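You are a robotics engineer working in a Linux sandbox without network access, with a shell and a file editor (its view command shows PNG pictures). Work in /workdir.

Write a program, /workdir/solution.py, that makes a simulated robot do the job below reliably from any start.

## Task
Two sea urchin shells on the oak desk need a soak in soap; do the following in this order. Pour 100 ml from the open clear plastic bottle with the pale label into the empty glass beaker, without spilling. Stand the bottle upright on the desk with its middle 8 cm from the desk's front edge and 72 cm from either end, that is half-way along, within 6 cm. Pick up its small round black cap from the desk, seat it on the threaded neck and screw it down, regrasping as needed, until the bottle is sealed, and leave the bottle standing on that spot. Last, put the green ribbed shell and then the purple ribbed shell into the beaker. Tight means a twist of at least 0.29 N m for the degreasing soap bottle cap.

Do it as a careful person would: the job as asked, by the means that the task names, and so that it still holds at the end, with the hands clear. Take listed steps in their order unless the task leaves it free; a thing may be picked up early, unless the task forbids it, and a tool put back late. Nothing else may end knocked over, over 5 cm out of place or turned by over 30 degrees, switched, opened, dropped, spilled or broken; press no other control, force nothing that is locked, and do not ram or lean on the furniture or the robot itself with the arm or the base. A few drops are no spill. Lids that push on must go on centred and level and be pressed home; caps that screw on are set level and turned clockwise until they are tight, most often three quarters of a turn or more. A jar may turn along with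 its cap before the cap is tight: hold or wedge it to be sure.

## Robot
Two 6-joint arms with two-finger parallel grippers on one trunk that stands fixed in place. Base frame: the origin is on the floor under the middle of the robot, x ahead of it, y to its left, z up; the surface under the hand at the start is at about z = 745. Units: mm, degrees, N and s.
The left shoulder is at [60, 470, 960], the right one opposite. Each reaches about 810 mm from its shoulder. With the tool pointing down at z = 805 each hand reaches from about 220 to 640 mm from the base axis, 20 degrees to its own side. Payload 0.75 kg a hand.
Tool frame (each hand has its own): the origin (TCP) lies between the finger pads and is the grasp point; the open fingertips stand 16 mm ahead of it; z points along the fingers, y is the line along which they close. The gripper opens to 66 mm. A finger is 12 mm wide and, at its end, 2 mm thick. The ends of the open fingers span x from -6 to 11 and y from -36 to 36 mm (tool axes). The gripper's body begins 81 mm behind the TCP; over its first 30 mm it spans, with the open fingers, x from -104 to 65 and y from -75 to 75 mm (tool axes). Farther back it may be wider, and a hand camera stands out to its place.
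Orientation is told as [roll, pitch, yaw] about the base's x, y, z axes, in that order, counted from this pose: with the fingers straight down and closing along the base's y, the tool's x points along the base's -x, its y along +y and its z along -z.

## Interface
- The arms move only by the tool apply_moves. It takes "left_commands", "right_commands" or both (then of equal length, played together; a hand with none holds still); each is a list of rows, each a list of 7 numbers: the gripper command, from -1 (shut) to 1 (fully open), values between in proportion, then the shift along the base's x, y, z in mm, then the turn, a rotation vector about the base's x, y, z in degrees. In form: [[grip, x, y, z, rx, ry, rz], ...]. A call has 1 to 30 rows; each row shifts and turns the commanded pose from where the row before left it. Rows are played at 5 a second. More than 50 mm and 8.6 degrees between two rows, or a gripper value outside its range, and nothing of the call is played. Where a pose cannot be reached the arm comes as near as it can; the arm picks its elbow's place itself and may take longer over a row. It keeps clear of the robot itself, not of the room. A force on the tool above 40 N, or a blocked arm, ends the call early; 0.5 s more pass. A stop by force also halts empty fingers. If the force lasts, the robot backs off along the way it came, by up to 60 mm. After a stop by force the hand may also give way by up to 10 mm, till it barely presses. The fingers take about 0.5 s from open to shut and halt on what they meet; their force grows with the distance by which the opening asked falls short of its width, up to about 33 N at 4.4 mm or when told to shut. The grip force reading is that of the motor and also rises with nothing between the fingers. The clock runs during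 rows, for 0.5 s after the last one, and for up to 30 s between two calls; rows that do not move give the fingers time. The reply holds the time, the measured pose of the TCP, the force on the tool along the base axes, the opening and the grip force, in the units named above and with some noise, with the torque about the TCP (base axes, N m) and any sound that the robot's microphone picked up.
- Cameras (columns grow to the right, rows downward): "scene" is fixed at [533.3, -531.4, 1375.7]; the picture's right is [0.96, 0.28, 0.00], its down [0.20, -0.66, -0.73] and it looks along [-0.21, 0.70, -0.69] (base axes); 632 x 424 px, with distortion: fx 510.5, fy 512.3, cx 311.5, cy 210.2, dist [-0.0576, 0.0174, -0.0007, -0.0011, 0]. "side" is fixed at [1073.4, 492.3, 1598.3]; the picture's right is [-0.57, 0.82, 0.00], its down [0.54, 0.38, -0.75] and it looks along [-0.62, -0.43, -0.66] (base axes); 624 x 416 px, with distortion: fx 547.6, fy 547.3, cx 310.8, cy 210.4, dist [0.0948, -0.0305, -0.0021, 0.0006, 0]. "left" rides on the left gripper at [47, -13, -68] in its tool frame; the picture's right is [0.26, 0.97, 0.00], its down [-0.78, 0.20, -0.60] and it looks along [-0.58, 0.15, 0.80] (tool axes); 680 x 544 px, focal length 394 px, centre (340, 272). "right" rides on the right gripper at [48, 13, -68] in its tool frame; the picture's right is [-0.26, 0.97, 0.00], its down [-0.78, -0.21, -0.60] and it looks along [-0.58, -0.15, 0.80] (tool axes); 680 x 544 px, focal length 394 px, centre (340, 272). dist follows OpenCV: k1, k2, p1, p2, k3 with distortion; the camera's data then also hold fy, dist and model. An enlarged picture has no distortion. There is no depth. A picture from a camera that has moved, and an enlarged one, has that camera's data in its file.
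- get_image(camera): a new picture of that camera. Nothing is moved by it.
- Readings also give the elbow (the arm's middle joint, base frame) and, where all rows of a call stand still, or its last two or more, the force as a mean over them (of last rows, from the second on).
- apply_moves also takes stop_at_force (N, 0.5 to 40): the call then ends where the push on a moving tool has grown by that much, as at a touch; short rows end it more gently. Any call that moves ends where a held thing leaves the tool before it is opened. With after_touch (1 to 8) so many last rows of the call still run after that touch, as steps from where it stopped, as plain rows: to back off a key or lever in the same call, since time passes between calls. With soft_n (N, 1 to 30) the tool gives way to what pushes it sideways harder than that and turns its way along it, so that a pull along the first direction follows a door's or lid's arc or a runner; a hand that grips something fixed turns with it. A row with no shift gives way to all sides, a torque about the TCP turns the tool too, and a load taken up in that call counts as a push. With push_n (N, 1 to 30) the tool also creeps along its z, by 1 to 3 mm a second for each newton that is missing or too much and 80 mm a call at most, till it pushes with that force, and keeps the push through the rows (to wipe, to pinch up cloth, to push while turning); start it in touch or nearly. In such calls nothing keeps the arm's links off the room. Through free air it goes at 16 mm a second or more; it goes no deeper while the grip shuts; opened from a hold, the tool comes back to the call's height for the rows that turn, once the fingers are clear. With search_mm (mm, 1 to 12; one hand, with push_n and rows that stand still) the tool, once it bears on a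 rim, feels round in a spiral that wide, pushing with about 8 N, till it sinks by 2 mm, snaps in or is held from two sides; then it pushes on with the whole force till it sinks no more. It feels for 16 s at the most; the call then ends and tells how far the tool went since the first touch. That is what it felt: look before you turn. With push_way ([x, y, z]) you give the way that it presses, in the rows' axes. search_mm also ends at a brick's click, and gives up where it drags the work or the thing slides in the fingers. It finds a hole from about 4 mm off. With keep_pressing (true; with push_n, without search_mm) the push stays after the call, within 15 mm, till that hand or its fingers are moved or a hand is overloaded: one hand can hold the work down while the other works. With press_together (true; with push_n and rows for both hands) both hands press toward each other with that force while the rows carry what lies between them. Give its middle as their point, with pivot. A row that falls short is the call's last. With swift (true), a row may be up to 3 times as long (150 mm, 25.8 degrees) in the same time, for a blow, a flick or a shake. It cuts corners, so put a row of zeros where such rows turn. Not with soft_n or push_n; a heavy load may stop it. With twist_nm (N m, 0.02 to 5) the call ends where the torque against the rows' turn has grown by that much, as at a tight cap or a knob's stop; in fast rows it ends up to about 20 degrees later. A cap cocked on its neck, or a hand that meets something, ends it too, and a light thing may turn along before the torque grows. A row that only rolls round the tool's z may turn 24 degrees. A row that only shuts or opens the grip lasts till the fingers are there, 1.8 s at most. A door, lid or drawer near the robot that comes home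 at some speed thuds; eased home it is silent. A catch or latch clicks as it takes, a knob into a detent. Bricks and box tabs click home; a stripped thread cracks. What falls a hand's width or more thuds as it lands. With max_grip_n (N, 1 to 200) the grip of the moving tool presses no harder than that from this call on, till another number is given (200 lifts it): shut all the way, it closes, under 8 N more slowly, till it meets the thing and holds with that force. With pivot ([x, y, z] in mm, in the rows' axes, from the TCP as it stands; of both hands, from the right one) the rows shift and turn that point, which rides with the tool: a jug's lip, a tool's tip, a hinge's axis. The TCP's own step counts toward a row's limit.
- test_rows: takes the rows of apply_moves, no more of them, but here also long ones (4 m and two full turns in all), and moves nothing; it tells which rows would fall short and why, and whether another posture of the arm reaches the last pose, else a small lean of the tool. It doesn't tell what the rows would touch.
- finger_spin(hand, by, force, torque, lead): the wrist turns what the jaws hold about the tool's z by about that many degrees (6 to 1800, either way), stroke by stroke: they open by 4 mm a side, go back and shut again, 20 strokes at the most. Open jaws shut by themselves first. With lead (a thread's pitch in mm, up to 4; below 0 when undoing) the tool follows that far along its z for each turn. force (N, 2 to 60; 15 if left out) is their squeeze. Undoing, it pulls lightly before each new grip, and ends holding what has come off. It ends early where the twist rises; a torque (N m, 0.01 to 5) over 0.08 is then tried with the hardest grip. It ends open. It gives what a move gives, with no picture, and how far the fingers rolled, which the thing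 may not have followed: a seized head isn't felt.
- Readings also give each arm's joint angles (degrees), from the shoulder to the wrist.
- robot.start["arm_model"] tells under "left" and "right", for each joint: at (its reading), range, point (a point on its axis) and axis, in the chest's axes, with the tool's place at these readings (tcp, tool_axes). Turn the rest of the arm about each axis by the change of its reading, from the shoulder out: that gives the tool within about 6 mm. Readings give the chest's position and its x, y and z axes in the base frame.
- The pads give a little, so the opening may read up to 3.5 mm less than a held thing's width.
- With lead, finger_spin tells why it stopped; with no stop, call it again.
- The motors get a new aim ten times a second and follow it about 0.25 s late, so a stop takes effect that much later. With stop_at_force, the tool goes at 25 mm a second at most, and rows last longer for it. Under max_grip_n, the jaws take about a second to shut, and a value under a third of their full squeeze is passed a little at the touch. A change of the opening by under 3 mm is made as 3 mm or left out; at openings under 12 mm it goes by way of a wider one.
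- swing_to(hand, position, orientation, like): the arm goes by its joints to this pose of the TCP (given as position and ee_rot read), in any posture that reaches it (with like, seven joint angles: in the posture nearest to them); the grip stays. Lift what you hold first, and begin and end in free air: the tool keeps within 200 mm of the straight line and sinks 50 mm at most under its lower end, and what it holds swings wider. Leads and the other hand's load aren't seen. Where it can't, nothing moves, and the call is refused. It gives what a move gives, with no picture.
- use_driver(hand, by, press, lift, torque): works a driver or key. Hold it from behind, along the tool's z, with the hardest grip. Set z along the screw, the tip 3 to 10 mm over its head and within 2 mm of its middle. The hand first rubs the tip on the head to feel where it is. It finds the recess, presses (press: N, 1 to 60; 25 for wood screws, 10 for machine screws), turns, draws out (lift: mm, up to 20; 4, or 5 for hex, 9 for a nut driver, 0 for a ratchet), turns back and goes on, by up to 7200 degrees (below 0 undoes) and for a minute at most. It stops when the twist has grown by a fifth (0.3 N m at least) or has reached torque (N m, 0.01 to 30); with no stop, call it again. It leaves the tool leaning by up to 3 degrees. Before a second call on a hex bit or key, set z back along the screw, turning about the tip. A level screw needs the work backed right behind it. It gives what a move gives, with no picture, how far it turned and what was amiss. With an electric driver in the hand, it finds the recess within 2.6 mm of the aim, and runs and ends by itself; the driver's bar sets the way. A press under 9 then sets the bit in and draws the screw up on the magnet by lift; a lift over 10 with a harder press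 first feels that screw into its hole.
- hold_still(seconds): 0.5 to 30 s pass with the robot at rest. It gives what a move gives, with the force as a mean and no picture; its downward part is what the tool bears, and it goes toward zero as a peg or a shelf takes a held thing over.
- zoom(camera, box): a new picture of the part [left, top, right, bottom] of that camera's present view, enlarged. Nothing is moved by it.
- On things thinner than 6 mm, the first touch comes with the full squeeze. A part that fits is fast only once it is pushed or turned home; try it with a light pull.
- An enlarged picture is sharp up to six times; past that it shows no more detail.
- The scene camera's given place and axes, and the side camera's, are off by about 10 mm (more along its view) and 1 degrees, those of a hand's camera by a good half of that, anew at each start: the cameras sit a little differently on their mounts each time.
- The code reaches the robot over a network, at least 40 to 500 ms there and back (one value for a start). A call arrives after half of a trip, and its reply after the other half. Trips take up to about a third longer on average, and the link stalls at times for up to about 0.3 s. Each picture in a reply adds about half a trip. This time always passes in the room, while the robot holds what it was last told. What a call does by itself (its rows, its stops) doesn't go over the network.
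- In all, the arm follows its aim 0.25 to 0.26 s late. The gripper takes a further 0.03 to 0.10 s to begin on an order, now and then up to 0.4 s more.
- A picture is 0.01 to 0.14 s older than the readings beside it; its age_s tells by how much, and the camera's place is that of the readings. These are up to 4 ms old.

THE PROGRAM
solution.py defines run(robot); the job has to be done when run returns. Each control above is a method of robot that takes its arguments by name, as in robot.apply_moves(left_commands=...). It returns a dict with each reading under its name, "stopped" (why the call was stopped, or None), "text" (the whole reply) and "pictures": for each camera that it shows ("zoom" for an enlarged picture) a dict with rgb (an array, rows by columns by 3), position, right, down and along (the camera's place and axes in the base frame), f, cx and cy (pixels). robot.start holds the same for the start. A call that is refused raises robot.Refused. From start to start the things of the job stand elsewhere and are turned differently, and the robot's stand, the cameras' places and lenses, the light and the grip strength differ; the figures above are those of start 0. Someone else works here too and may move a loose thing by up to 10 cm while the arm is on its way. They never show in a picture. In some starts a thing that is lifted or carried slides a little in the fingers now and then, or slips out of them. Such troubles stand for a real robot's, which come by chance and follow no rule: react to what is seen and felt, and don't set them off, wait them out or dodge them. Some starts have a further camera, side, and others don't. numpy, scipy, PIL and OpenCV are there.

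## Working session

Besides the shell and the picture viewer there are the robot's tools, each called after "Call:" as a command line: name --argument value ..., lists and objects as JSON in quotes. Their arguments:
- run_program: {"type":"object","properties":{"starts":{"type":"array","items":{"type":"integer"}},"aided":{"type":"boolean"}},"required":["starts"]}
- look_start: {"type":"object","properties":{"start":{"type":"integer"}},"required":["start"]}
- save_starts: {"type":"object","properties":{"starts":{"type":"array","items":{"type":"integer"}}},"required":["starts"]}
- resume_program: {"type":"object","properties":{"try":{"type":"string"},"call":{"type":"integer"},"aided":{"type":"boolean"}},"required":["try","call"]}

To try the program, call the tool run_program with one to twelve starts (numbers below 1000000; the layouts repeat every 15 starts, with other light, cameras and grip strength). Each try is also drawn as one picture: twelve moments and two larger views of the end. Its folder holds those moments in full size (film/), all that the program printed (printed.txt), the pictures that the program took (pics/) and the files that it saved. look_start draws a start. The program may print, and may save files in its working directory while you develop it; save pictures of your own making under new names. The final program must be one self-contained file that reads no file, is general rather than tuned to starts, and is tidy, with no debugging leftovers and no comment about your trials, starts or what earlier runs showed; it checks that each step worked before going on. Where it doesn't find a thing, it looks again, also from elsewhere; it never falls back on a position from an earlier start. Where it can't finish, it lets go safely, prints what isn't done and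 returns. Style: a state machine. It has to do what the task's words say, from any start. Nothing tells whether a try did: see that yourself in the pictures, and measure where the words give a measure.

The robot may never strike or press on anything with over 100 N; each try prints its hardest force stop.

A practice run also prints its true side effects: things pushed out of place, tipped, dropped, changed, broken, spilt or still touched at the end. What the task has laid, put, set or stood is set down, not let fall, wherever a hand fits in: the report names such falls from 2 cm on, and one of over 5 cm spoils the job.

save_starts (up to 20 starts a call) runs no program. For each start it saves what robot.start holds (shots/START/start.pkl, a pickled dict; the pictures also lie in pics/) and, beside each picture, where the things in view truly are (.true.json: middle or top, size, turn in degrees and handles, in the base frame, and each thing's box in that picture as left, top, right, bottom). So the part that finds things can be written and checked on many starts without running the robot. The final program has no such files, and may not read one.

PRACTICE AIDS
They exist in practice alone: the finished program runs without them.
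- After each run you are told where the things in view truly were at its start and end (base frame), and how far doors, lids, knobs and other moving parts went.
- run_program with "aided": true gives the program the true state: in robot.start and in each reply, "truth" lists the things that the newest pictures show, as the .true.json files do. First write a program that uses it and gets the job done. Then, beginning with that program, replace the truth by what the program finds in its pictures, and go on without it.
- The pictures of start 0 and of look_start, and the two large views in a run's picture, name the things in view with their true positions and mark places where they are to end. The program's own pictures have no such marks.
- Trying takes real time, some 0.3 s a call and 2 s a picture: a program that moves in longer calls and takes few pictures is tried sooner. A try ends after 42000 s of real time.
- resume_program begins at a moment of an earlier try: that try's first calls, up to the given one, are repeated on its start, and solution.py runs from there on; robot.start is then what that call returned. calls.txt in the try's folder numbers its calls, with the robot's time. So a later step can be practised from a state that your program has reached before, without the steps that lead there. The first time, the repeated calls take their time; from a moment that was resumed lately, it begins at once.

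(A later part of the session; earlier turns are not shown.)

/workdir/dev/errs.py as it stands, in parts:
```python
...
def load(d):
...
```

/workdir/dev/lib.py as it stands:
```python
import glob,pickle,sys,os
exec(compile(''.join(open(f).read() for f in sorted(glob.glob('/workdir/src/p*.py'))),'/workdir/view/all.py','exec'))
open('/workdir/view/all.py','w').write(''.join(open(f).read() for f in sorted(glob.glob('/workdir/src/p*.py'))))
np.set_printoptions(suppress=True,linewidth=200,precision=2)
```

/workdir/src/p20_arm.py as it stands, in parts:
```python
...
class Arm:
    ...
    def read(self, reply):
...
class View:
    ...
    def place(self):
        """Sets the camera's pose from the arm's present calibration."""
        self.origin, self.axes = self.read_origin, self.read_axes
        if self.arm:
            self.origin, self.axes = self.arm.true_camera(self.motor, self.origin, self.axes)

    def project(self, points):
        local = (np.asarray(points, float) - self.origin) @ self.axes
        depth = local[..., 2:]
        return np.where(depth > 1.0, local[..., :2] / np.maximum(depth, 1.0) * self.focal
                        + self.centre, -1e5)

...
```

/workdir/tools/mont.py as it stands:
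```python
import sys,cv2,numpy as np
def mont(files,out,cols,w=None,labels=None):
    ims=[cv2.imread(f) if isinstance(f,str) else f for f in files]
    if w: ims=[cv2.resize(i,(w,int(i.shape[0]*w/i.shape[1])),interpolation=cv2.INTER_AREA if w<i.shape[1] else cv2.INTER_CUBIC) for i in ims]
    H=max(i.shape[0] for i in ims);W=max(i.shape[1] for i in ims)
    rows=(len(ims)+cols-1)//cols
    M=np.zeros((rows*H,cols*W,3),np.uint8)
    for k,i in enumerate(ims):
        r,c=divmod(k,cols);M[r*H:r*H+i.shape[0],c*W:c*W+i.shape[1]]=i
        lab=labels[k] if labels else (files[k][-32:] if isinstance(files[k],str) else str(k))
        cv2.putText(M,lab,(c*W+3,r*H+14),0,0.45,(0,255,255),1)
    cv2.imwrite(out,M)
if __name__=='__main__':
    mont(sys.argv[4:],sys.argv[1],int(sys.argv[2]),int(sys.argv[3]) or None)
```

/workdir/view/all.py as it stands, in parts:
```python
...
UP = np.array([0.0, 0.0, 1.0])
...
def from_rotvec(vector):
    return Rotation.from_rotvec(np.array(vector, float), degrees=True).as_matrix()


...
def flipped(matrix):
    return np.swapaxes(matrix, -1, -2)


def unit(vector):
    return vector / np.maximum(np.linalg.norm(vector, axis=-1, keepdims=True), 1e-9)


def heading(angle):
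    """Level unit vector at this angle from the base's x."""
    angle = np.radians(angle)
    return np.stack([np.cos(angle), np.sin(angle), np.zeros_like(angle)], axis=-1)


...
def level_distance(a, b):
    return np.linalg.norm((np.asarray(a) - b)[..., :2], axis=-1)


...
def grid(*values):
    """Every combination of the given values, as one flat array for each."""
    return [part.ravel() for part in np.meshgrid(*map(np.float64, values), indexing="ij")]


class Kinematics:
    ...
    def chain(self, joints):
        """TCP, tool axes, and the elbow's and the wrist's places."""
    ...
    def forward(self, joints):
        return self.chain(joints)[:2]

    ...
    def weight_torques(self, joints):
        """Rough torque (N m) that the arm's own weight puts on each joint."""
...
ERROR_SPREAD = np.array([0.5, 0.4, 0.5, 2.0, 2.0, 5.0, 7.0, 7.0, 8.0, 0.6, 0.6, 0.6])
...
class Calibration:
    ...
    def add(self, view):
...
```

View /workdir/view/a.png

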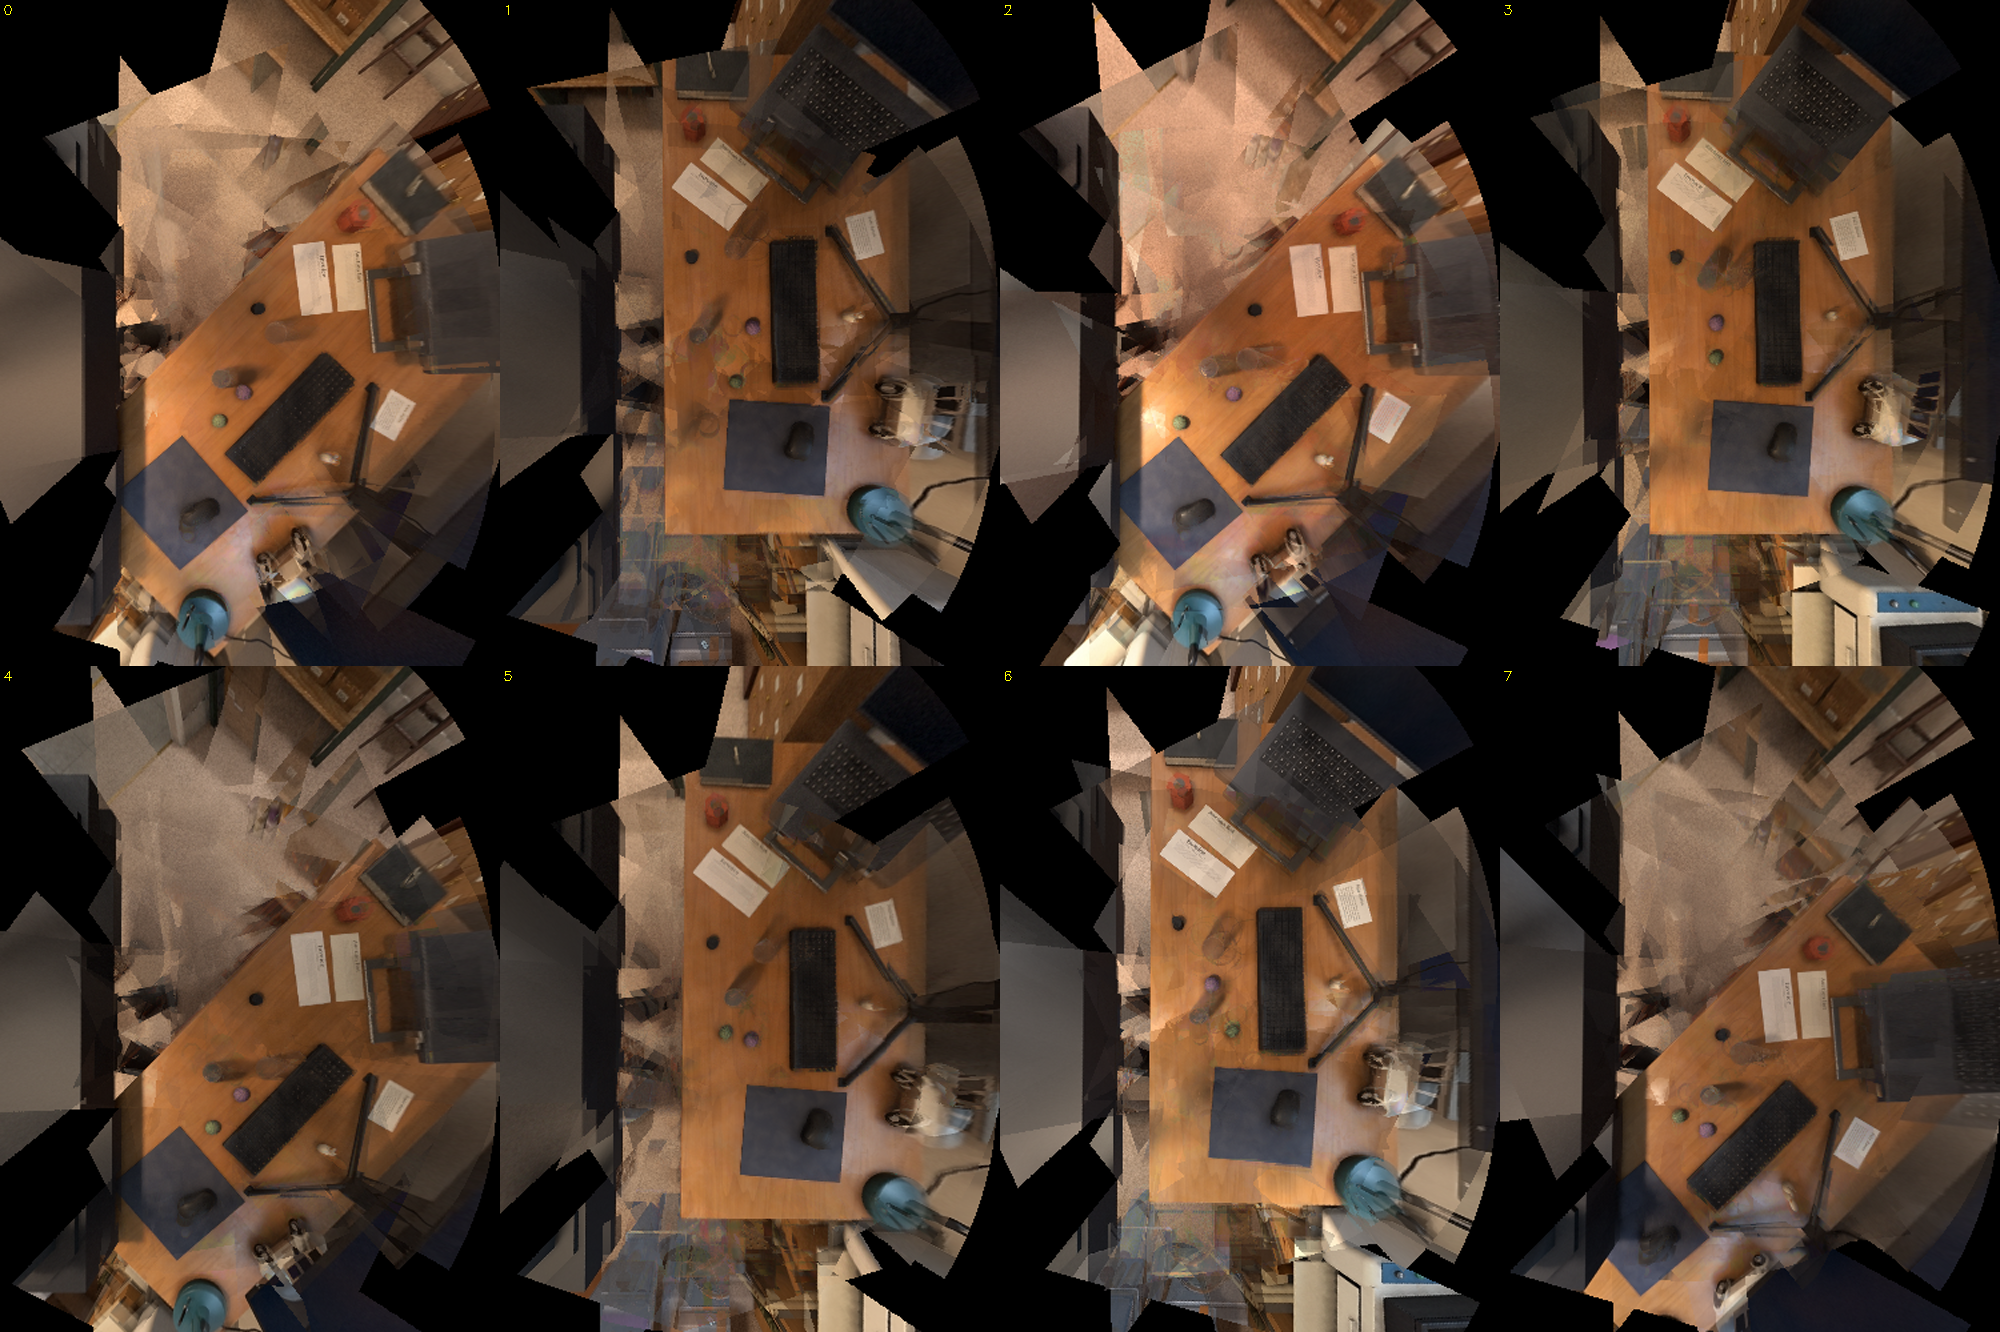

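View /workdir/view/b.png

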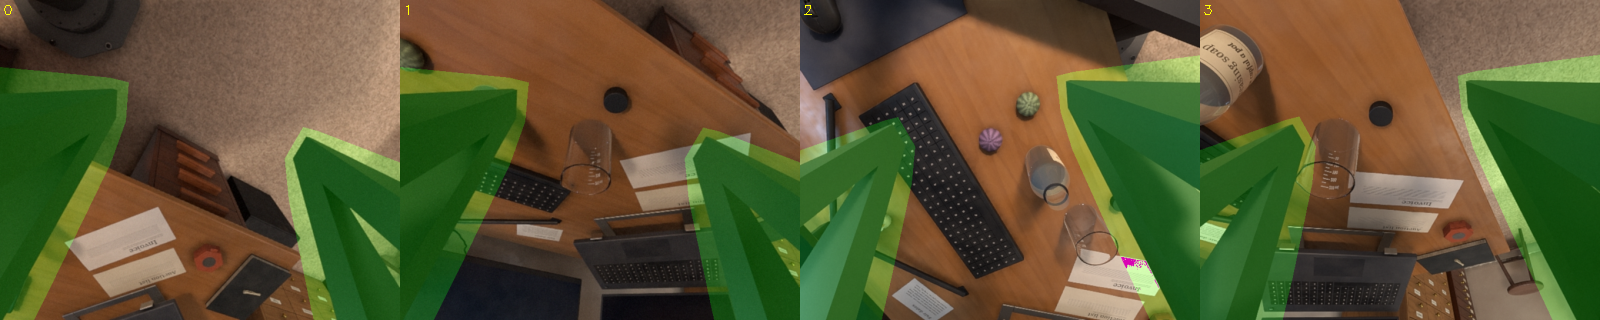

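```bash
cd /workdir/dev; cat > ../src/p50_sight.py <<'E'


# ---------------------------------------------------------------------------
# Finding things
# ---------------------------------------------------------------------------

# Cross-sections of a finger of the open gripper: z, x from and to, y from and to.
FINGER = [(16, -2, 8, 33, 35), (0, -9, 11, 33, 42), (-30, -21, 17, 36, 54),
          (-50, -28, 26, 38, 60), (-66, -21, 19, 38, 60)]


def unhidden(view):
    """Mask of the pixels that the hand's own fingers do not hide."""
    mask = np.ones(view.rgb.shape[:2], np.uint8)
    place, axes = view.arm.kin.forward(view.motor + view.arm.zero)
    corners = np.array([(x, y + view.width / 2.0 - 33.0, z + 1.0) for z, x0, x1, y0, y1 in FINGER
                        for x in (x0 - 1, x1 + 1) for y in (y0 - 1, y1 + 1)])
    for side in (1, -1):
        local = (place + (corners * [1, side, 1]) @ axes.T - view.origin) @ view.axes
        pixels = local[:, :2] / np.maximum(local[:, 2:], 5.0) * view.focal + view.centre
        cv2.fillConvexPoly(mask, cv2.convexHull(pixels.astype(np.int32)), 0)
    return mask > 0


def tones(view):
    """Log brightness, log red/green and log blue/green; NaN behind the fingers."""
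    if view.tones is None:
        logs = np.log(cv2.GaussianBlur(view.rgb.astype(np.float32), (0, 0), 0.7) + 8.0)
        red, green, blue = np.moveaxis(logs, -1, 0)
        view.tones = np.dstack([0.4 * red + 0.45 * green + 0.15 * blue, red - green, blue - green])
        view.tones[~unhidden(view)] = np.nan
    return view.tones


def sampled(image, pixels):
    """The image at these pixels (an array of rows of them); NaN outside it."""
    return cv2.remap(image, pixels.astype(np.float32), None, cv2.INTER_LINEAR,
                     borderValue=(np.nan,) * 4)


def circle(radius, count, axis=UP):
    first = unit(np.cross(axis, heading(30.0) if abs(axis[2]) > 0.7 else UP))
    spokes = heading(np.arange(count) * 360.0 / count)
    return radius * spokes @ np.array([first, np.cross(axis, first), axis])


def darkness(tone):
    return -tone[..., 0]


def greenness(tone):
    return -2.0 * (0.55 * tone[..., 1] + 0.45 * tone[..., 2])


def purpleness(tone):
    return np.minimum(-greenness(tone), 2.0 * tone[..., 2] + 0.2).clip(-0.1)


class Ring:
    """A thin dark ring, by which a clear thing is found."""

    def __init__(self, height, radius, gap):
        self.height, self.radius, self.gap = height, radius, gap
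        self.radii = (radius - gap, radius, radius + gap)
        self.shade = darkness

    @staticmethod
    def contrast(inner, on, outer):
        return np.tanh((on - np.maximum(inner, outer)).clip(-0.03) / 0.3)

    def probes(self, view, centre, axis, span):
        return [circle(radius, 48, axis) for radius in self.radii]


class Lump:
    """A solid round thing that stands out by its shade. Its profile lists radius and
    height above the middle."""

    def __init__(self, height, profile, shade):
        self.height, self.profile, self.shade = height, profile, shade
        self.radius = max(radius for radius, _ in profile)
        self.radii = (0.0, 0.65 * self.radius, self.radius + 10.0)

    @staticmethod
    def contrast(inner, on, outer):
        return np.tanh((np.minimum(inner, on) - outer).clip(-0.1) / 0.6)

    def probes(self, view, centre, axis, span):
        """Points just inside and just outside the outline that this view has of it."""
        surface = np.vstack([circle(r, 90, axis) + z * axis for r, z in self.profile])
        outward = circle(1.0, 48, unit(centre - view.origin))
        outline = surface[(unit(centre + surface - view.origin) @ outward.T).argmax(axis=0)]
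        gap = max(0.4 * span, np.linalg.norm(centre - view.origin) / view.focal[0])
        return [outline - 2.0 * gap * outward, outline - gap * outward, outline + gap * outward]


def scan(shape, views, low, high, z, step=1.25):
    """The place, in a level rectangle at height z, where the views show the shape best."""
    pad = int(shape.radii[-1] / step) + 2
    xs, ys = (np.arange(a - pad * step, b + pad * step, step) for a, b in zip(low, high))
    places = np.dstack([*np.meshgrid(xs, ys, indexing="ij"), np.full((len(xs), len(ys)), z)])
    shifts = [np.round(circle(radius / step, 16)[:, :2]).astype(int) + pad for radius in shape.radii]
    rows, cols = len(xs) - 2 * pad, len(ys) - 2 * pad
    total, seen = np.zeros((2, rows, cols), np.float32)
    for view in views:
        laid = sampled(shape.shade(tones(view)), view.project(places))
        laid[level_distance(places, view.origin) > 1.7 * (view.origin[2] - z)] = np.nan
        for spoke in zip(*shifts):
            score = shape.contrast(*(laid[i:i + rows, j:j + cols] for i, j in spoke))
            known = ~np.isnan(score)
            np.add(total, score, out=total, where=known)
            seen += known
    score = total / (seen + 16.0)
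    best = np.unravel_index(score.argmax(), score.shape)
    return places[best[0] + pad, best[1] + pad], score


def refine(shape, views, centre, axis=UP, free=np.eye(3)[:2], spans=(4.0, 1.2, 0.4)):
    """Shifts the shape along the free directions until it fits the views best. Gives its
    place, how well it fits (up to 1), and how many whole outlines of it were in sight."""
    steps = np.column_stack(grid(*[np.linspace(-1.0, 1.0, 9)] * len(free))) @ free
    for span in spans:
        trials = centre + span * steps
        scores = np.hstack([shape.contrast(*(
            shape.shade(sampled(tones(view), view.project(trials[:, None] + probe)))
            for probe in shape.probes(view, centre, axis, span))) for view in views])
        seen = np.sum(~np.isnan(scores), axis=1)
        fit = np.nansum(scores, axis=1) / (seen + 4.0)
        centre = trials[fit.argmax()]
    return centre, fit.max(), seen[fit.argmax()] / 48.0


def shell_profile(radius, height):
    lift = np.radians(np.arange(-60.0, 91.0, 15.0))
    return list(zip(radius * np.cos(lift), height / 2.0 * np.sin(lift)))


SHAPES = {"bottle": Ring(142.0, 15.3, 2.6), "beaker": Ring(95.0, 34.3, 2.2),
          "cap": Lump(8.0, [(17.0, -8.0), (17.0, 8.0)], darkness),
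          "green shell": Lump(12.0, shell_profile(20.0, 24.0), greenness),
          "purple shell": Lump(12.5, shell_profile(21.0, 25.0), purpleness)}
E
python - <<'E'
import re
p='/workdir/src/p20_arm.py'; s=open(p).read()
s=s.replace('''        self.origin, self.axes = self.read_origin, self.read_axes
''','''        self.origin, self.axes, self.tones = self.read_origin, self.read_axes, None
''')
open(p,'w').write(s)
E
cat >> lib.py <<'E'

import warnings; warnings.simplefilter('ignore')
sys.path.insert(0,'/workdir/tools')
from mont import mont
LAY={0:(-135,(488,92),(459,-39),(625,99),(566,170),(450,-164),(523,-81)),1:(-90,(380,210),(397,89),(510,349),(380,320),(506,-53),(555,114)),2:(-135,(488,92),(430,-4),(547,20),(566,170),(349,-168),(503,-81)),3:(-90,(330,210),(419,256),(510,262),(330,320),(444,22),(445,124)),4:(-90,(380,160),(449,250),(534,135),(380,270),(458,-26),(425,85)),5:(-90,(380,160),(373,69),(525,296),(380,270),(463,88),(518,150)),6:(-135,(488,21),(439,-120),(601,-107),(566,99),(438,-282),(522,-185)),7:(-90,(380,210),(393,246),(525,279),(380,320),(475,21),(554,42)),8:(-90,(380,160),(431,148),(541,299),(380,270),(528,-48),(463,44)),9:(-90,(430,160),(496,107),(587,247),(430,270),(471,0),(546,-20)),10:(-90,(330,210),(390,48),(433,253),(330,320),(487,0),(428,143)),11:(-135,(382,-85),(427,-188),(521,-63),(460,-7),(337,-248),(418,-291)),12:(-135,(488,21),(392,-66),(606,-68),(566,99),(405,-285),(535,-176)),13:(-90,(330,160),(384,169),(501,187),(330,270),(433,-16),(511,99)),14:(-90,(330,210),(323,75),(461,258),(330,320),(420,58),(497,110))}
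NAMES=['goal','bottle','beaker','cap','green shell','purple shell']
def true_xy(s,name): return np.array(LAY[s%15][1+NAMES.index(name)],float)
def load_cal(s):
    arms,V,*_=pickle.load(open(f'/workdir/runs/006_start{s}/cal.pkl','rb'))
    for v in V: v.place()
    return arms,V
E
cat > t_find.py <<'E'
from lib import *
import time
for s in map(int,sys.argv[1:]):
    arms,V=load_cal(s); t=time.time()
    for n,sh in SHAPES.items():
        p,sc=scan(sh,V,(220,-450),(760,480),745+sh.height)
        i,j=np.unravel_index(sc.argmax(),sc.shape); b=sc.max(); sc[max(i-25,0):i+25,max(j-25,0):j+25]=0
        c,fit,seen=refine(sh,V,p,free=np.eye(3))
        r=[]
        for a in arms:
            ca,fa,sa=refine(sh,[v for v in V if v.arm is a],c); r+=[ca[:2]-c[:2],round(sa,1)]
        print(s,'%-12s'%n,'coarse %.2f 2nd %.2f'%(b,sc.max()),'err',c-np.r_[true_xy(s,n),745+sh.height],'fit %.2f seen %.1f'%(fit,seen),*r)
    print('t',time.time()-t)
E
python t_find.py 0 1 2 3 & python t_find.py 4 5 6 7 > /tmp/o; wait; cat /tmp/o
```

```text
0 bottle       coarse 0.38 2nd 0.09 err [ 1.8 -0.4 -1. ] fit 0.53 seen 6.6 [0.5 0. ] 3.1 [-0.1  0. ] 3.6
0 beaker       coarse 0.33 2nd 0.05 err [-0.05 -1.15 -2.2 ] fit 0.35 seen 7.6 [0.2 0. ] 5.5 [-0.2 -0.5] 2.1
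0 cap          coarse 0.73 2nd 0.61 err [ 1.4  -0.55 -0.7 ] fit 0.67 seen 9.9 [0. 0.] 6.9 [-0.8 -0.3] 3.0
0 green shell  coarse 0.43 2nd 0.13 err [ 1.   -0.95 -1.7 ] fit 0.27 seen 10.5 [-0.4  0.1] 3.1 [0.2 0. ] 7.4
0 purple shell coarse 0.45 2nd 0.15 err [ 1.25 -2.15 -2.4 ] fit 0.32 seen 10.9 [-0.4  0.7] 4.6 [0.  1.5] 6.3
t 5.9276344776153564
1 bottle       coarse 0.29 2nd 0.11 err [-6.35  0.9  -1.3 ] fit 0.43 seen 7.7 [ 0.  -0.1] 5.7 [0.9 2.3] 2.0
1 beaker       coarse 0.26 2nd 0.08 err [-6.8   0.35 -0.2 ] fit 0.32 seen 5.9 [-0.1 -0.2] 3.9 [0.4 0.7] 2.0
1 cap          coarse 0.73 2nd 0.47 err [-7.2   1.25 -0.3 ] fit 0.59 seen 7.4 [-0.1 -0.1] 5.4 [0.6 1.7] 2.0
1 green shell  coarse 0.46 2nd 0.16 err [-5.85  2.85 -0.1 ] fit 0.28 seen 10.3 [-0.2 -0.9] 4.8 [0.5 0.5] 5.5
1 purple shell coarse 0.59 2nd 0.17 err [-6.45  2.1  -0.2 ] fit 0.47 seen 9.2 [ 0.  -0.2] 6.2 [0.6 1.2] 3.0
t 5.729030609130859
2 bottle       coarse 0.21 2nd 0.10 err [-6.3 -2.5 -4.7] fit 0.43 seen 8.0 [0.1 0.6] 4.0 [ 0.  -0.9] 4.0
2 beaker       coarse 0.07 2nd 0.06 err [-5.  -0.9 -5.1] fit 0.15 seen 5.9 [0. 0.] 3.9 [ 0.3 -2.9] 2.0
2 cap          coarse 0.74 2nd 0.56 err [-5.4 -3.3 -5.3] fit 0.67 seen 9.4 [0.  0.1] 6.8 [ 0.7 -0.3] 2.6
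2 green shell  coarse 0.41 2nd 0.14 err [-9.65 -2.9  -4.2 ] fit 0.26 seen 8.8 [0.6 2.1] 3.0 [-0.3 -0.2] 5.8
2 purple shell coarse 0.63 2nd 0.13 err [-8.4  -4.95 -4.4 ] fit 0.45 seen 11.0 [0.2 3.1] 4.6 [ 0.  -0.1] 6.5
t 5.695129871368408
3 bottle       coarse 0.40 2nd 0.13 err [-2.45 -0.3  -0.3 ] fit 0.48 seen 8.4 [-0.3  0. ] 6.4 [0.3 0.1] 2.0
3 beaker       coarse 0.17 2nd 0.07 err [-2.3 -1.7 -1.3] fit 0.21 seen 7.4 [-0.3 -0.1] 4.8 [ 0.4 -0.4] 2.6
3 cap          coarse 0.64 2nd 0.54 err [ 393.1 -412.4    3.5] fit 0.34 seen 7.9 [0.4 0.2] 3.0 [ 0.4 -0.1] 4.9
3 green shell  coarse 0.43 2nd 0.16 err [-1.65  0.5  -1.8 ] fit 0.28 seen 9.8 [-0.1 -0.1] 4.9 [0.2 0.1] 4.9
3 purple shell coarse 0.55 2nd 0.12 err [-1.6   0.35 -1.9 ] fit 0.45 seen 12.7 [-0.1 -0.1] 7.7 [0.2 0.3] 5.0
t 5.640364170074463
4 bottle       coarse 0.50 2nd 0.13 err [-10.45   1.25  -0.4 ] fit 0.56 seen 9.0 [0.1 0. ] 7.0 [-0.6  0.1] 2.0
4 beaker       coarse 0.21 2nd 0.05 err [-8.35  1.5  -1.5 ] fit 0.28 seen 7.8 [0.1 0. ] 5.0 [-0.3 -0.3] 2.8
4 cap          coarse 0.65 2nd 0.61 err [-10.5    1.65  -0.7 ] fit 0.50 seen 7.6 [ 0.1 -0.1] 5.6 [-0.5  1.2] 2.0
4 green shell  coarse 0.45 2nd 0.15 err [-10.1    0.95  -1.7 ] fit 0.28 seen 10.1 [0.2 0.3] 5.0 [0. 0.] 5.1
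4 purple shell coarse 0.62 2nd 0.15 err [-9.35  1.2  -2.1 ] fit 0.52 seen 10.7 [-0.3 -0.1] 5.7 [-0.5  0.2] 5.0
t 5.872220516204834
5 bottle       coarse 0.29 2nd 0.12 err [-9.55 -0.35 -0.6 ] fit 0.37 seen 7.1 [-0.1  0. ] 4.9 [2.9 0.7] 2.2
5 beaker       coarse 0.24 2nd 0.08 err [-9.3  -2.55 -1.  ] fit 0.24 seen 6.3 [-0.3 -0.1] 4.3 [1.2 0.1] 2.0
5 cap          coarse 0.73 2nd 0.63 err [-9.5  -0.45 -0.6 ] fit 0.48 seen 7.7 [-0.1  0. ] 5.7 [2.3 1.5] 2.0
5 green shell  coarse 0.44 2nd 0.12 err [-9.    0.05 -0.4 ] fit 0.26 seen 11.1 [-0.7 -0.4] 6.1 [0.9 0.4] 5.0
5 purple shell coarse 0.65 2nd 0.20 err [-9.35 -0.25 -0.5 ] fit 0.57 seen 10.5 [-0.2  0. ] 7.5 [1.1 0.9] 3.0
t 5.825194358825684
6 bottle       coarse 0.21 2nd 0.07 err [-4.35 -2.8  -1.8 ] fit 0.35 seen 8.0 [-0.8  0.9] 2.5 [ 0.1 -0.1] 5.5
6 beaker       coarse 0.11 2nd 0.04 err [-2.85 -3.35 -2.9 ] fit 0.12 seen 5.9 [-0.7  2.7] 1.8 [0. 0.] 4.1
6 cap          coarse 0.72 2nd 0.48 err [-3.85 -1.9  -2.2 ] fit 0.63 seen 8.4 [-0.1  0.2] 5.2 [-0.2 -0.6] 3.2
6 green shell  coarse 0.45 2nd 0.14 err [-6.25 -3.95 -2.6 ] fit 0.26 seen 8.0 [-1.2  0.1] 2.0 [ 0.1 -0.1] 6.0
6 purple shell coarse 0.53 2nd 0.16 err [-5.2 -4.4 -2.9] fit 0.49 seen 10.9 [-0.9  0.2] 2.6 [0. 0.] 8.3
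t 5.5164830684661865
7 bottle       coarse 0.33 2nd 0.12 err [-1.55 -0.3  -0.3 ] fit 0.42 seen 7.6 [ 0.1 -0.1] 5.6 [0.1 1.4] 2.0
7 beaker       coarse 0.22 2nd 0.07 err [-1.35 -3.25 -0.7 ] fit 0.26 seen 6.4 [0. 0.] 4.4 [0.2 2.1] 2.0
7 cap          coarse 0.52 2nd 0.46 err [-1.05  0.65 -1.7 ] fit 0.35 seen 7.4 [ 0.  -0.8] 5.4 [-3.9  5.6] 2.0
7 green shell  coarse 0.45 2nd 0.17 err [-2.5 -0.1 -0.6] fit 0.29 seen 9.8 [-0.1 -0.4] 5.2 [0.2 0.7] 4.6
7 purple shell coarse 0.64 2nd 0.14 err [-2.55 -0.25 -0.2 ] fit 0.57 seen 10.3 [ 0.  -0.4] 5.7 [0.2 0.7] 4.6
t 5.722522497177124
```

```bash
cd /workdir/dev; cat > t_crop.py <<'E'
from lib import *
def crop(v,c,half,pts=None,size=280):
    px=v.project(c); d=np.linalg.norm(c-v.origin); h=half*v.focal[0]/d
    k=size/(2*h); M=np.array([[k,0,size/2-k*px[0]],[0,k,size/2-k*px[1]]])
    im=cv2.warpAffine(v.rgb[...,::-1],M,(size,size),flags=cv2.INTER_CUBIC)
    if pts is not None:
        for q in v.project(pts): cv2.circle(im,tuple(np.round((M@np.r_[q,1])*16).astype(int)),10,(0,255,0),-1,cv2.LINE_AA,4)
    return im
if __name__=='__main__':
  n=sys.argv[1]; out=[];lab=[]
  for s in map(int,sys.argv[2:]):
    arms,V=load_cal(s); sh=SHAPES[n]
    p,sc=scan(sh,V,true_xy(s,n)-20,true_xy(s,n)+20,742+sh.height)
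    c,fit,seen=refine(sh,V,p,free=np.eye(3))
    k=0
    for v in V:
        cv,f,se=refine(sh,[v],c)
        if se>0.6 and k<7: k+=1; out.append(crop(v,c,sh.radius*1.6,c+circle(sh.radius,12))); lab.append('%d %s %.2f %.1f %.1f'%(s,v.arm.name[0],f,*(cv-c)[:2]))
  mont(out,'/workdir/view/a.png',7,None,lab)
E
python t_crop.py beaker 2 6 3
```

```text
(no output)
```

View /workdir/view/a.png

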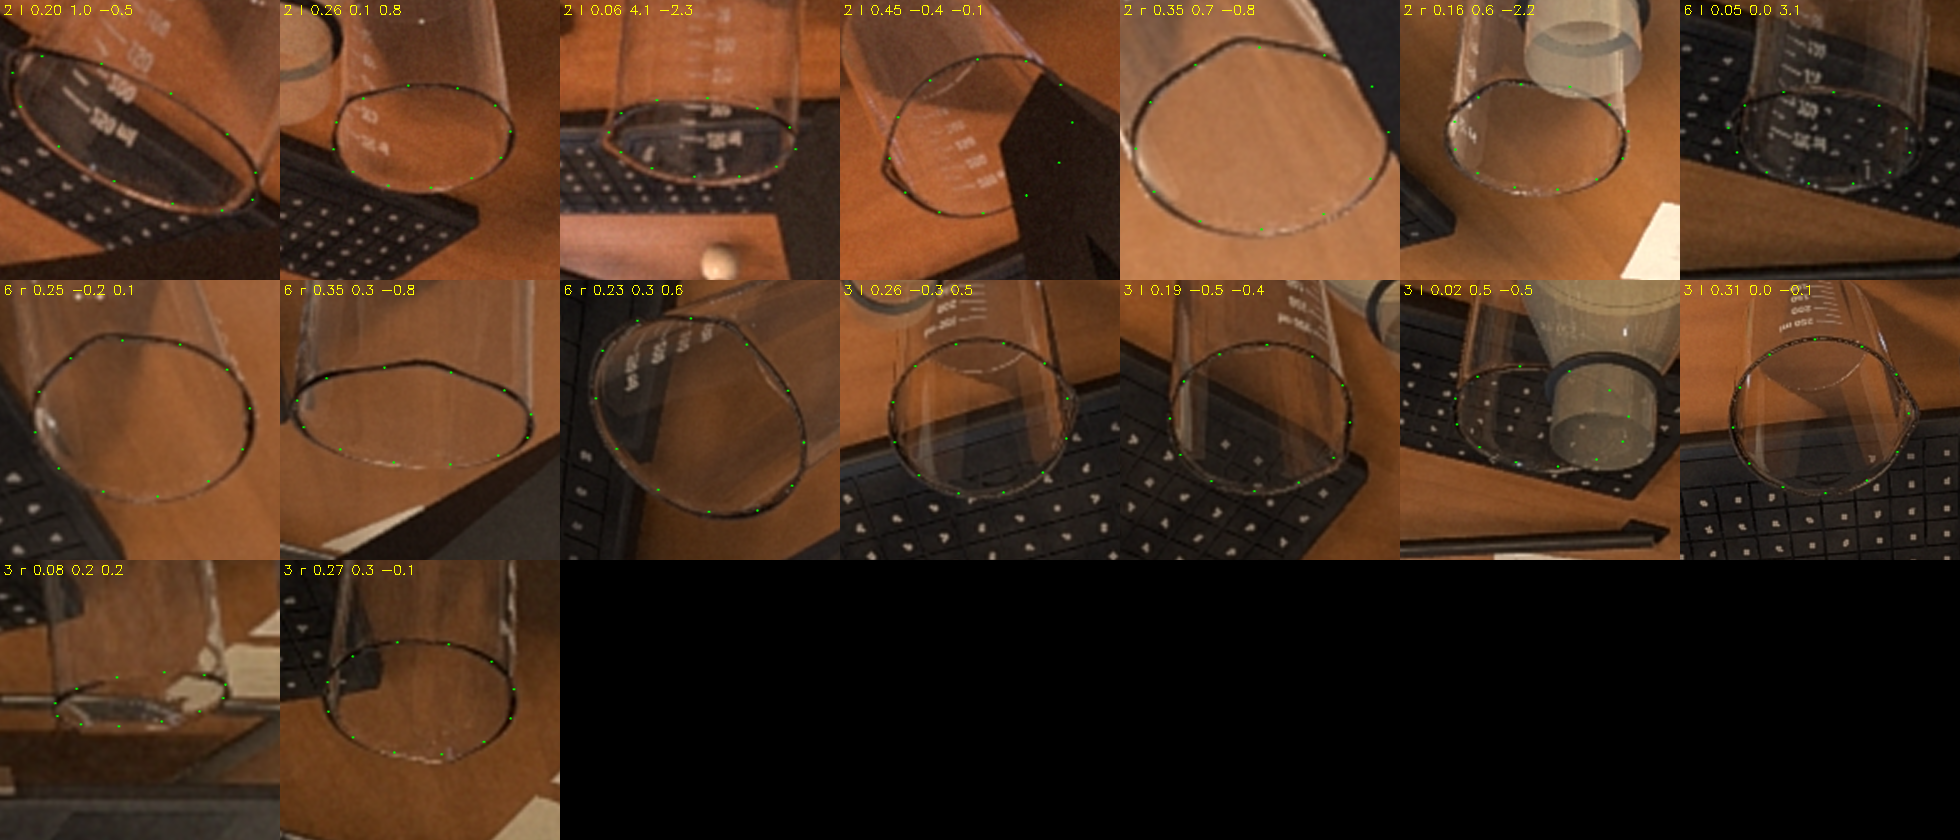

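```bash
cd /workdir/dev; cat > t_rich.py <<'E'
from lib import *
import copy
def solve(arms,V,pairs,use,verbose=False):
    first, second, rays_a, rays_b = map(np.concatenate, zip(*pairs))
    motor = np.array([v.motor for v in V]); ro = np.array([v.read_origin for v in V]); ra = np.array([v.read_axes for v in V])
    # per arm: 12 + base shift3 + base rot 2 + lengths 3 + j3 1 + focal 1 + sag 3
    sp=np.r_[ERROR_SPREAD, [4]*3,[.4]*2,[2]*3,[.5],[.01],[.2]*3]
    m=np.r_[np.ones(12),[use('shift')]*3,[use('rot')]*2,[use('len')]*3,use('j3'),use('f'),[use('sag')]*3]
    spread=np.tile(sp*np.maximum(m,1e-6),2)
    W=np.array([v.arm.kin.weight_torques(v.motor) for v in V]); 
    ownl=[np.array([v.arm is arm for v in V]) for arm in arms]
    def cams(scaled):
        origin, axes = ro.copy(), ra.copy(); f=np.ones(len(V))
        for arm, e,own in zip(arms, (scaled * spread).reshape(2, -1),ownl):
            k=arm.kin
            rp,rx=k.forward(motor[own])
            q=motor[own]+e[:6]; q[:,[1,2,4]]+=e[22:25]*W[own][:,[1,2,4]]*[0.3,0.5,2]
            k2=copy.copy(k); k2.upper_arm+=e[17];k2.forearm+=e[18];k2.hand+=e[19]
            p,t,el,wr=k2.chain(q)
            R3=Rotation.from_rotvec(unit(el-k.shoulder)*e[20],degrees=True).as_matrix()
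            p=np.einsum('nij,nj->ni',R3,p-k.shoulder);t=R3@t
            Rb=from_rotvec([e[15],e[16],0]); p=p@Rb.T+k.shoulder+e[12:15]; t=Rb@t
            off=np.einsum("...ji,...j->...i", rx, ro[own]-rp)+e[6:9]
            origin[own]=p+np.einsum("...ij,...j->...i", t, off); axes[own]=t@from_rotvec(e[9:12])@flipped(rx)@ra[own]; f[own]=1+e[21]
        return origin,axes,f
    def misses(scaled):
        origin,axes,f=cams(scaled)
        A=rays_a.copy();A[:,2]*=f[first];B=rays_b.copy();B[:,2]*=f[second]
        a = np.einsum("nij,nj->ni", axes[first], unit(A)); b = np.einsum("nij,nj->ni", axes[second], unit(B))
        base = unit(origin[second] - origin[first]); off_a, off_b = np.cross(base, a), np.cross(base, b)
        slope = np.sqrt(np.sum(off_a ** 2 + off_b ** 2, axis=1))
        return np.degrees(np.sum(off_a * b, axis=1) / np.maximum(slope, 0.1))
    scaled=np.zeros((2,len(sp)))
    for i,a in enumerate(arms): scaled[i,:12]=np.r_[a.zero,a.mount]/ERROR_SPREAD
    scaled=scaled.ravel()
    for reach in [0.15]*3+[0.1]*8:
        miss = misses(scaled)
        slopes = np.column_stack([(misses(scaled + step) - miss) / 1e-3 for step in 1e-3 * np.eye(len(spread))])
        weight = 1.0 / (4.0 * (reach ** 2 + miss ** 2))
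        normal = slopes.T @ (slopes * weight[:, None]) + np.eye(len(spread))
        scaled -= np.linalg.solve(normal, slopes.T @ (weight * miss) + scaled)
    miss=misses(scaled)
    cost=np.sum(np.log1p((miss/0.1)**2))/4
    return cost,np.median(np.abs(miss)),(scaled*spread).reshape(2,-1),cams(scaled)
if __name__=='__main__':
  for s in map(int,sys.argv[1:]):
    arms,V,pairs,_=pickle.load(open(f'/workdir/runs/006_start{s}/cal.pkl','rb'))
    r=[]
    for names in ['','shift','rot','len','j3','f','sag','shift rot len j3 f sag']:
        c,med,e,_=solve(arms,V,pairs,lambda n:n in names.split())
        r.append('%s %.1f(%.3f)'%(names[:6],c,med))
    print(s,' | '.join(r)); print(e[:,12:])
E
python t_rich.py 0 1 2 4 & python t_rich.py 5 6 11 8 > /tmp/o; wait; cat /tmp/o
```

```text
0  232.6(0.021) | shift 232.5(0.021) | rot 232.0(0.021) | len 231.9(0.021) | j3 232.2(0.021) | f 232.6(0.021) | sag 232.3(0.021) | shift  231.1(0.020)
[[ 0.36 -0.53 -0.03  0.01 -0.02 -0.05 -0.19  0.6   0.01  0.    0.03 -0.01 -0.02]
 [-0.36  0.53  0.03 -0.    0.02 -0.17  0.87 -0.43  0.11 -0.    0.03 -0.07 -0.04]]
1  151.8(0.025) | shift 150.7(0.024) | rot 150.6(0.023) | len 151.5(0.025) | j3 151.9(0.026) | f 151.6(0.025) | sag 151.1(0.024) | shift  148.8(0.023)
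[[ 1.12  1.1   0.41 -0.2   0.05 -0.44 -0.27  0.31  0.03  0.    0.02  0.07  0.01]
 [-1.12 -1.1  -0.41  0.13 -0.05  0.04 -0.24 -0.12 -0.06 -0.   -0.01  0.    0.06]]
2  235.1(0.026) | shift 233.5(0.025) | rot 228.9(0.025) | len 233.0(0.026) | j3 232.8(0.025) | f 234.9(0.026) | sag 233.7(0.026) | shift  224.8(0.024)
[[-1.23 -0.94  0.08  0.12 -0.15 -0.1  -0.58  0.35 -0.06  0.    0.05  0.07 -0.07]
 [ 1.23  0.94 -0.08 -0.13  0.15  0.06  1.31 -0.42  0.22  0.   -0.05 -0.04  0.03]]
4  297.0(0.027) | shift 296.5(0.027) | rot 287.2(0.024) | len 296.3(0.026) | j3 291.3(0.026) | f 296.0(0.027) | sag 295.9(0.027) | shift  284.5(0.022)
[[ 3.16  0.22  0.42 -0.11 -0.21 -0.13  0.14  0.34  0.21 -0.    0.04  0.05 -0.02]
 [-3.16 -0.22 -0.42  0.04  0.21 -0.05 -0.15 -0.31  0.09  0.   -0.04 -0.01  0.  ]]
5  226.6(0.023) | shift 225.7(0.022) | rot 225.3(0.022) | len 226.0(0.022) | j3 226.1(0.022) | f 223.8(0.023) | sag 226.0(0.023) | shift  222.8(0.022)
[[ 1.33  0.37 -0.07  0.03  0.09  0.46 -0.3   0.02  0.05 -0.   -0.01 -0.02 -0.02]
 [-1.33 -0.37  0.07 -0.02 -0.09 -0.17 -0.29 -0.08  0.02  0.01  0.01  0.04 -0.04]]
6  273.9(0.024) | shift 269.5(0.022) | rot 271.9(0.024) | len 269.8(0.023) | j3 269.8(0.023) | f 270.0(0.023) | sag 272.6(0.024) | shift  261.1(0.021)
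[[-0.3  -1.05  0.32  0.06  0.02 -0.21  0.39 -0.31 -0.12 -0.   -0.01  0.01 -0.01]
 [ 0.3   1.05 -0.32 -0.11 -0.02  0.9  -0.09 -0.06  0.21  0.    0.01  0.04  0.02]]
11  360.7(0.022) | shift 358.7(0.021) | rot 357.8(0.021) | len 358.5(0.021) | j3 360.0(0.021) | f 360.7(0.022) | sag 358.7(0.021) | shift  353.6(0.020)
[[-5.58  0.57 -0.99  0.07  0.07 -0.68 -1.1   0.62 -0.01 -0.   -0.01 -0.04 -0.05]
 [ 5.58 -0.57  0.99  0.09 -0.07  1.22 -0.13  0.13 -0.04  0.    0.05  0.    0.03]]
8  251.0(0.026) | shift 249.8(0.025) | rot 250.2(0.025) | len 250.2(0.025) | j3 250.8(0.025) | f 249.5(0.026) | sag 249.9(0.025) | shift  248.1(0.025)
[[-2.39  0.29 -0.52 -0.    0.05 -0.69 -0.55  0.59 -0.06  0.   -0.02 -0.06  0.04]
 [ 2.39 -0.29  0.52  0.09 -0.05  0.86  0.07 -0.27 -0.1  -0.01  0.01 -0.06  0.01]]
```

```bash
cd /workdir/dev; python - <<'E'
from lib import *
arms,V=load_cal(1)
for a in arms: print(a.kin.limits.T, a.kin.crank)
st=pickle.load(open('/workdir/shots/1/start.pkl','rb')); print(st.keys()); print(st['text'][:1500])
E
ls /workdir/runs/006_start1; cat /workdir/runs/006_start1/calls.txt | head -8 | cut -c1-300
```

```text
[[-175. -104.    2. -175. -105. -175.]
 [ 175.   70.  178.  175.  126.  175.]] 11.228648628842013
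[[-175. -104.    2. -175. -105. -175.]
 [ 175.   70.  178.  175.  126.  175.]] 11.23362756292019
dict_keys(['stopped', 'text', 't', 'left_position', 'left_ee_rot', 'left_force', 'left_moment', 'left_width', 'left_gripper_force', 'left_joint angles', 'left_elbow', 'right_position', 'right_ee_rot', 'right_force', 'right_moment', 'right_width', 'right_gripper_force', 'right_joint angles', 'right_elbow', 'chest position', 'chest axes', 'pictures', 'arm_model'])
t: 0.0
left_position: [390.5, 375.5, 1075.5]
left_ee_rot: [0.1, 0.4, 0.0]
left_force: [0.5, 0.0, 0.3]
left_moment: [0.01, 0.05, 0.01]
left_width: 65.9
left_gripper_force: 0.1
left_joint angles: [16.0, -2.6, 0.0, 90.2, 0.0, 92.9, 15.9]
left_elbow: [103.8, 457.0, 1261.9]
right_position: [289.8, -6.5, 1043.3]
right_ee_rot: [-1.0, 0.4, 0.1]
right_force: [-0.1, -0.2, -0.4]
right_moment: [0.08, -0.05, 0.03]
right_width: 65.9
right_gripper_force: 0.0
right_joint angles: [63.6, 38.5, 0.0, 34.9, 0.0, 107.6, 63.5]
right_elbow: [163.9, -260.9, 1157.9]
chest position: [0.1, 0.1, 960.0]
chest axes: [[1.0, 0.0, 0.0], [0.0, 1.0, 0.0], [0.0, 0.0, 1.0]]
cal.pkl
calls.txt
film
film.png
log.pkl
pics
printed.txt
solution.py
1 2.2 s swing_to
2 3.5 s swing_to
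3 6.4 s apply_moves
4 6.7 s get_image
5 10.3 s apply_moves
6 10.6 s get_image
7 14.6 s apply_moves
8 14.9 s get_image
```

```bash
cd /workdir/dev; cat > t_desk.py <<'E'
from lib import *
import time
def wood_map(views,z):
    xs,ys=np.arange(-100,1300,5.),np.arange(-900,1100,5.)
    places=np.dstack([*np.meshgrid(xs,ys,indexing='ij'),np.full((len(xs),len(ys)),z)])
    G=[];S=[]
    for v in views:
        t=tones(v); sat=cv2.GaussianBlur(t[...,1]-t[...,2],(0,0),1.0)
        laid=sampled(sat,v.project(places))
        laid[level_distance(places,v.origin)>2.5*(v.origin[2]-z)]=np.nan
        share=(835-z)/(v.origin[2]-z); over=places+share*(v.origin-places)
        laid[(np.minimum(over[...,0],places[...,0])<205)&(np.abs(over[...,1])<610)]=np.nan
        S.append(laid); G.append(np.tanh(np.array(np.gradient(laid))/0.08))
    G=np.array(G); n=np.sum(~np.isnan(G),axis=0)
    return places,np.nansum(G,axis=0)/(n+1.0),np.nanmedian(S,axis=0)
out=[]
for s in map(int,sys.argv[1:]):
    arms,V=load_cal(s); t=time.time()
    P,G,S=wood_map(V,744)
    things=np.array([true_xy(s,n) for n in NAMES[1:]])
    k=np.hypot(*G)>0.05; p=P[k][:,:2]; g=G[:,k].T
    best=(0,)
    for th in np.arange(-70,70,0.5):
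        n=heading(th)[:2]; near=(things@n).min()
        b=np.round((near-p@n)/5).astype(int); m=(b>=0)&(b<60)
        sc=np.bincount(b[m],g[m]@n,60)
        if sc.max()>best[0]: best=(sc.max(),th,near-5*sc.argmax())
    _,th,rho=best; n=heading(th)[:2]; a=heading(th+90)[:2]
    v=p@n-rho; b=np.round(p@a/5).astype(int)+400
    ends=np.bincount(b[(v>5)&(v<500)],(g@a)[(v>5)&(v<500)],800)
    front=np.bincount(b[abs(v)<8],(g@n)[abs(v)<8],800)
    ends=ndimage.uniform_filter1d(ends,3)*3
    c=np.cumsum(front)
    sc=ends[:-288]-ends[288:]+(c[288:]-c[:-288])
    u=(sc.argmax()+144-400)*5
    goal=n*(rho+80)+a*u
    i=sc.argmax(); s2=sc.copy(); s2[max(i-8,0):i+8]=-99
    print(s,'front %.0f th %.1f'%best[:2],'goal err',goal-true_xy(s,'goal'),'R %.1f L %.1f'%(ends[i],-ends[i+288]),'margin %.1f at %d'%(sc.max()-s2.max(),5*(s2.argmax()-i)),'t %.1f'%(time.time()-t))
    im=np.dstack([np.nan_to_num(S)*150,np.hypot(*G)*255,np.hypot(*G)*255]).clip(0,255).astype(np.uint8).transpose(1,0,2)[::-1].copy()
    for e in(-720,720):
        q=[((n*(rho+d)+a*(u+e))-[-100,-900])/5 for d in (-60,-20)]
        cv2.line(im,*[(int(x),399-int(y)) for x,y in q],(0,0,255),1)
    out.append(im)
mont(out,'/workdir/view/a.png',6,330)
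E
python t_desk.py 0 1 2 3 4 5 6 7 8 9 10 11
```

```text
0 front 124 th -44.5 goal err [272.11 282.66] R 115.4 L 0.0 margin 84.8 at -400 t 0.5
1 front 216 th 0.5 goal err [-14.07   3.2 ] R 113.8 L -1.6 margin 57.6 at -135 t 0.5
2 front 114 th -45.5 goal err [268.6  272.32] R 127.6 L 0.0 margin 79.1 at -530 t 0.5
3 front 199 th 0.5 goal err [-9.02 -2.19] R 119.8 L 7.3 margin 81.6 at -95 t 0.5
4 front 222 th 0.0 goal err [-15.   0.] R 97.0 L 13.5 margin 79.1 at -115 t 0.5
5 front 217 th 0.0 goal err [-17.   0.] R 76.7 L 8.2 margin 40.6 at -135 t 0.5
6 front 120 th -45.0 goal err [261.69 282.9 ] R 135.7 L -0.0 margin 87.8 at -390 t 0.5
7 front 216 th 0.0 goal err [-5.  0.] R 115.1 L 5.6 margin 88.5 at -135 t 0.5
8 front 226 th 0.0 goal err [-5. -5.] R 97.5 L 12.1 margin 93.2 at -100 t 0.5
9 front 196 th -1.0 goal err [  -4.32 -137.43] R 33.1 L 63.4 margin 44.9 at 130 t 0.5
10 front 185 th -0.5 goal err [-5.98 -2.82] R 127.2 L 4.3 margin 77.1 at -95 t 0.5
11 front 170 th -45.0 goal err [272.23 279.3 ] R 110.9 L 0.0 margin 49.2 at -525 t 0.5
```

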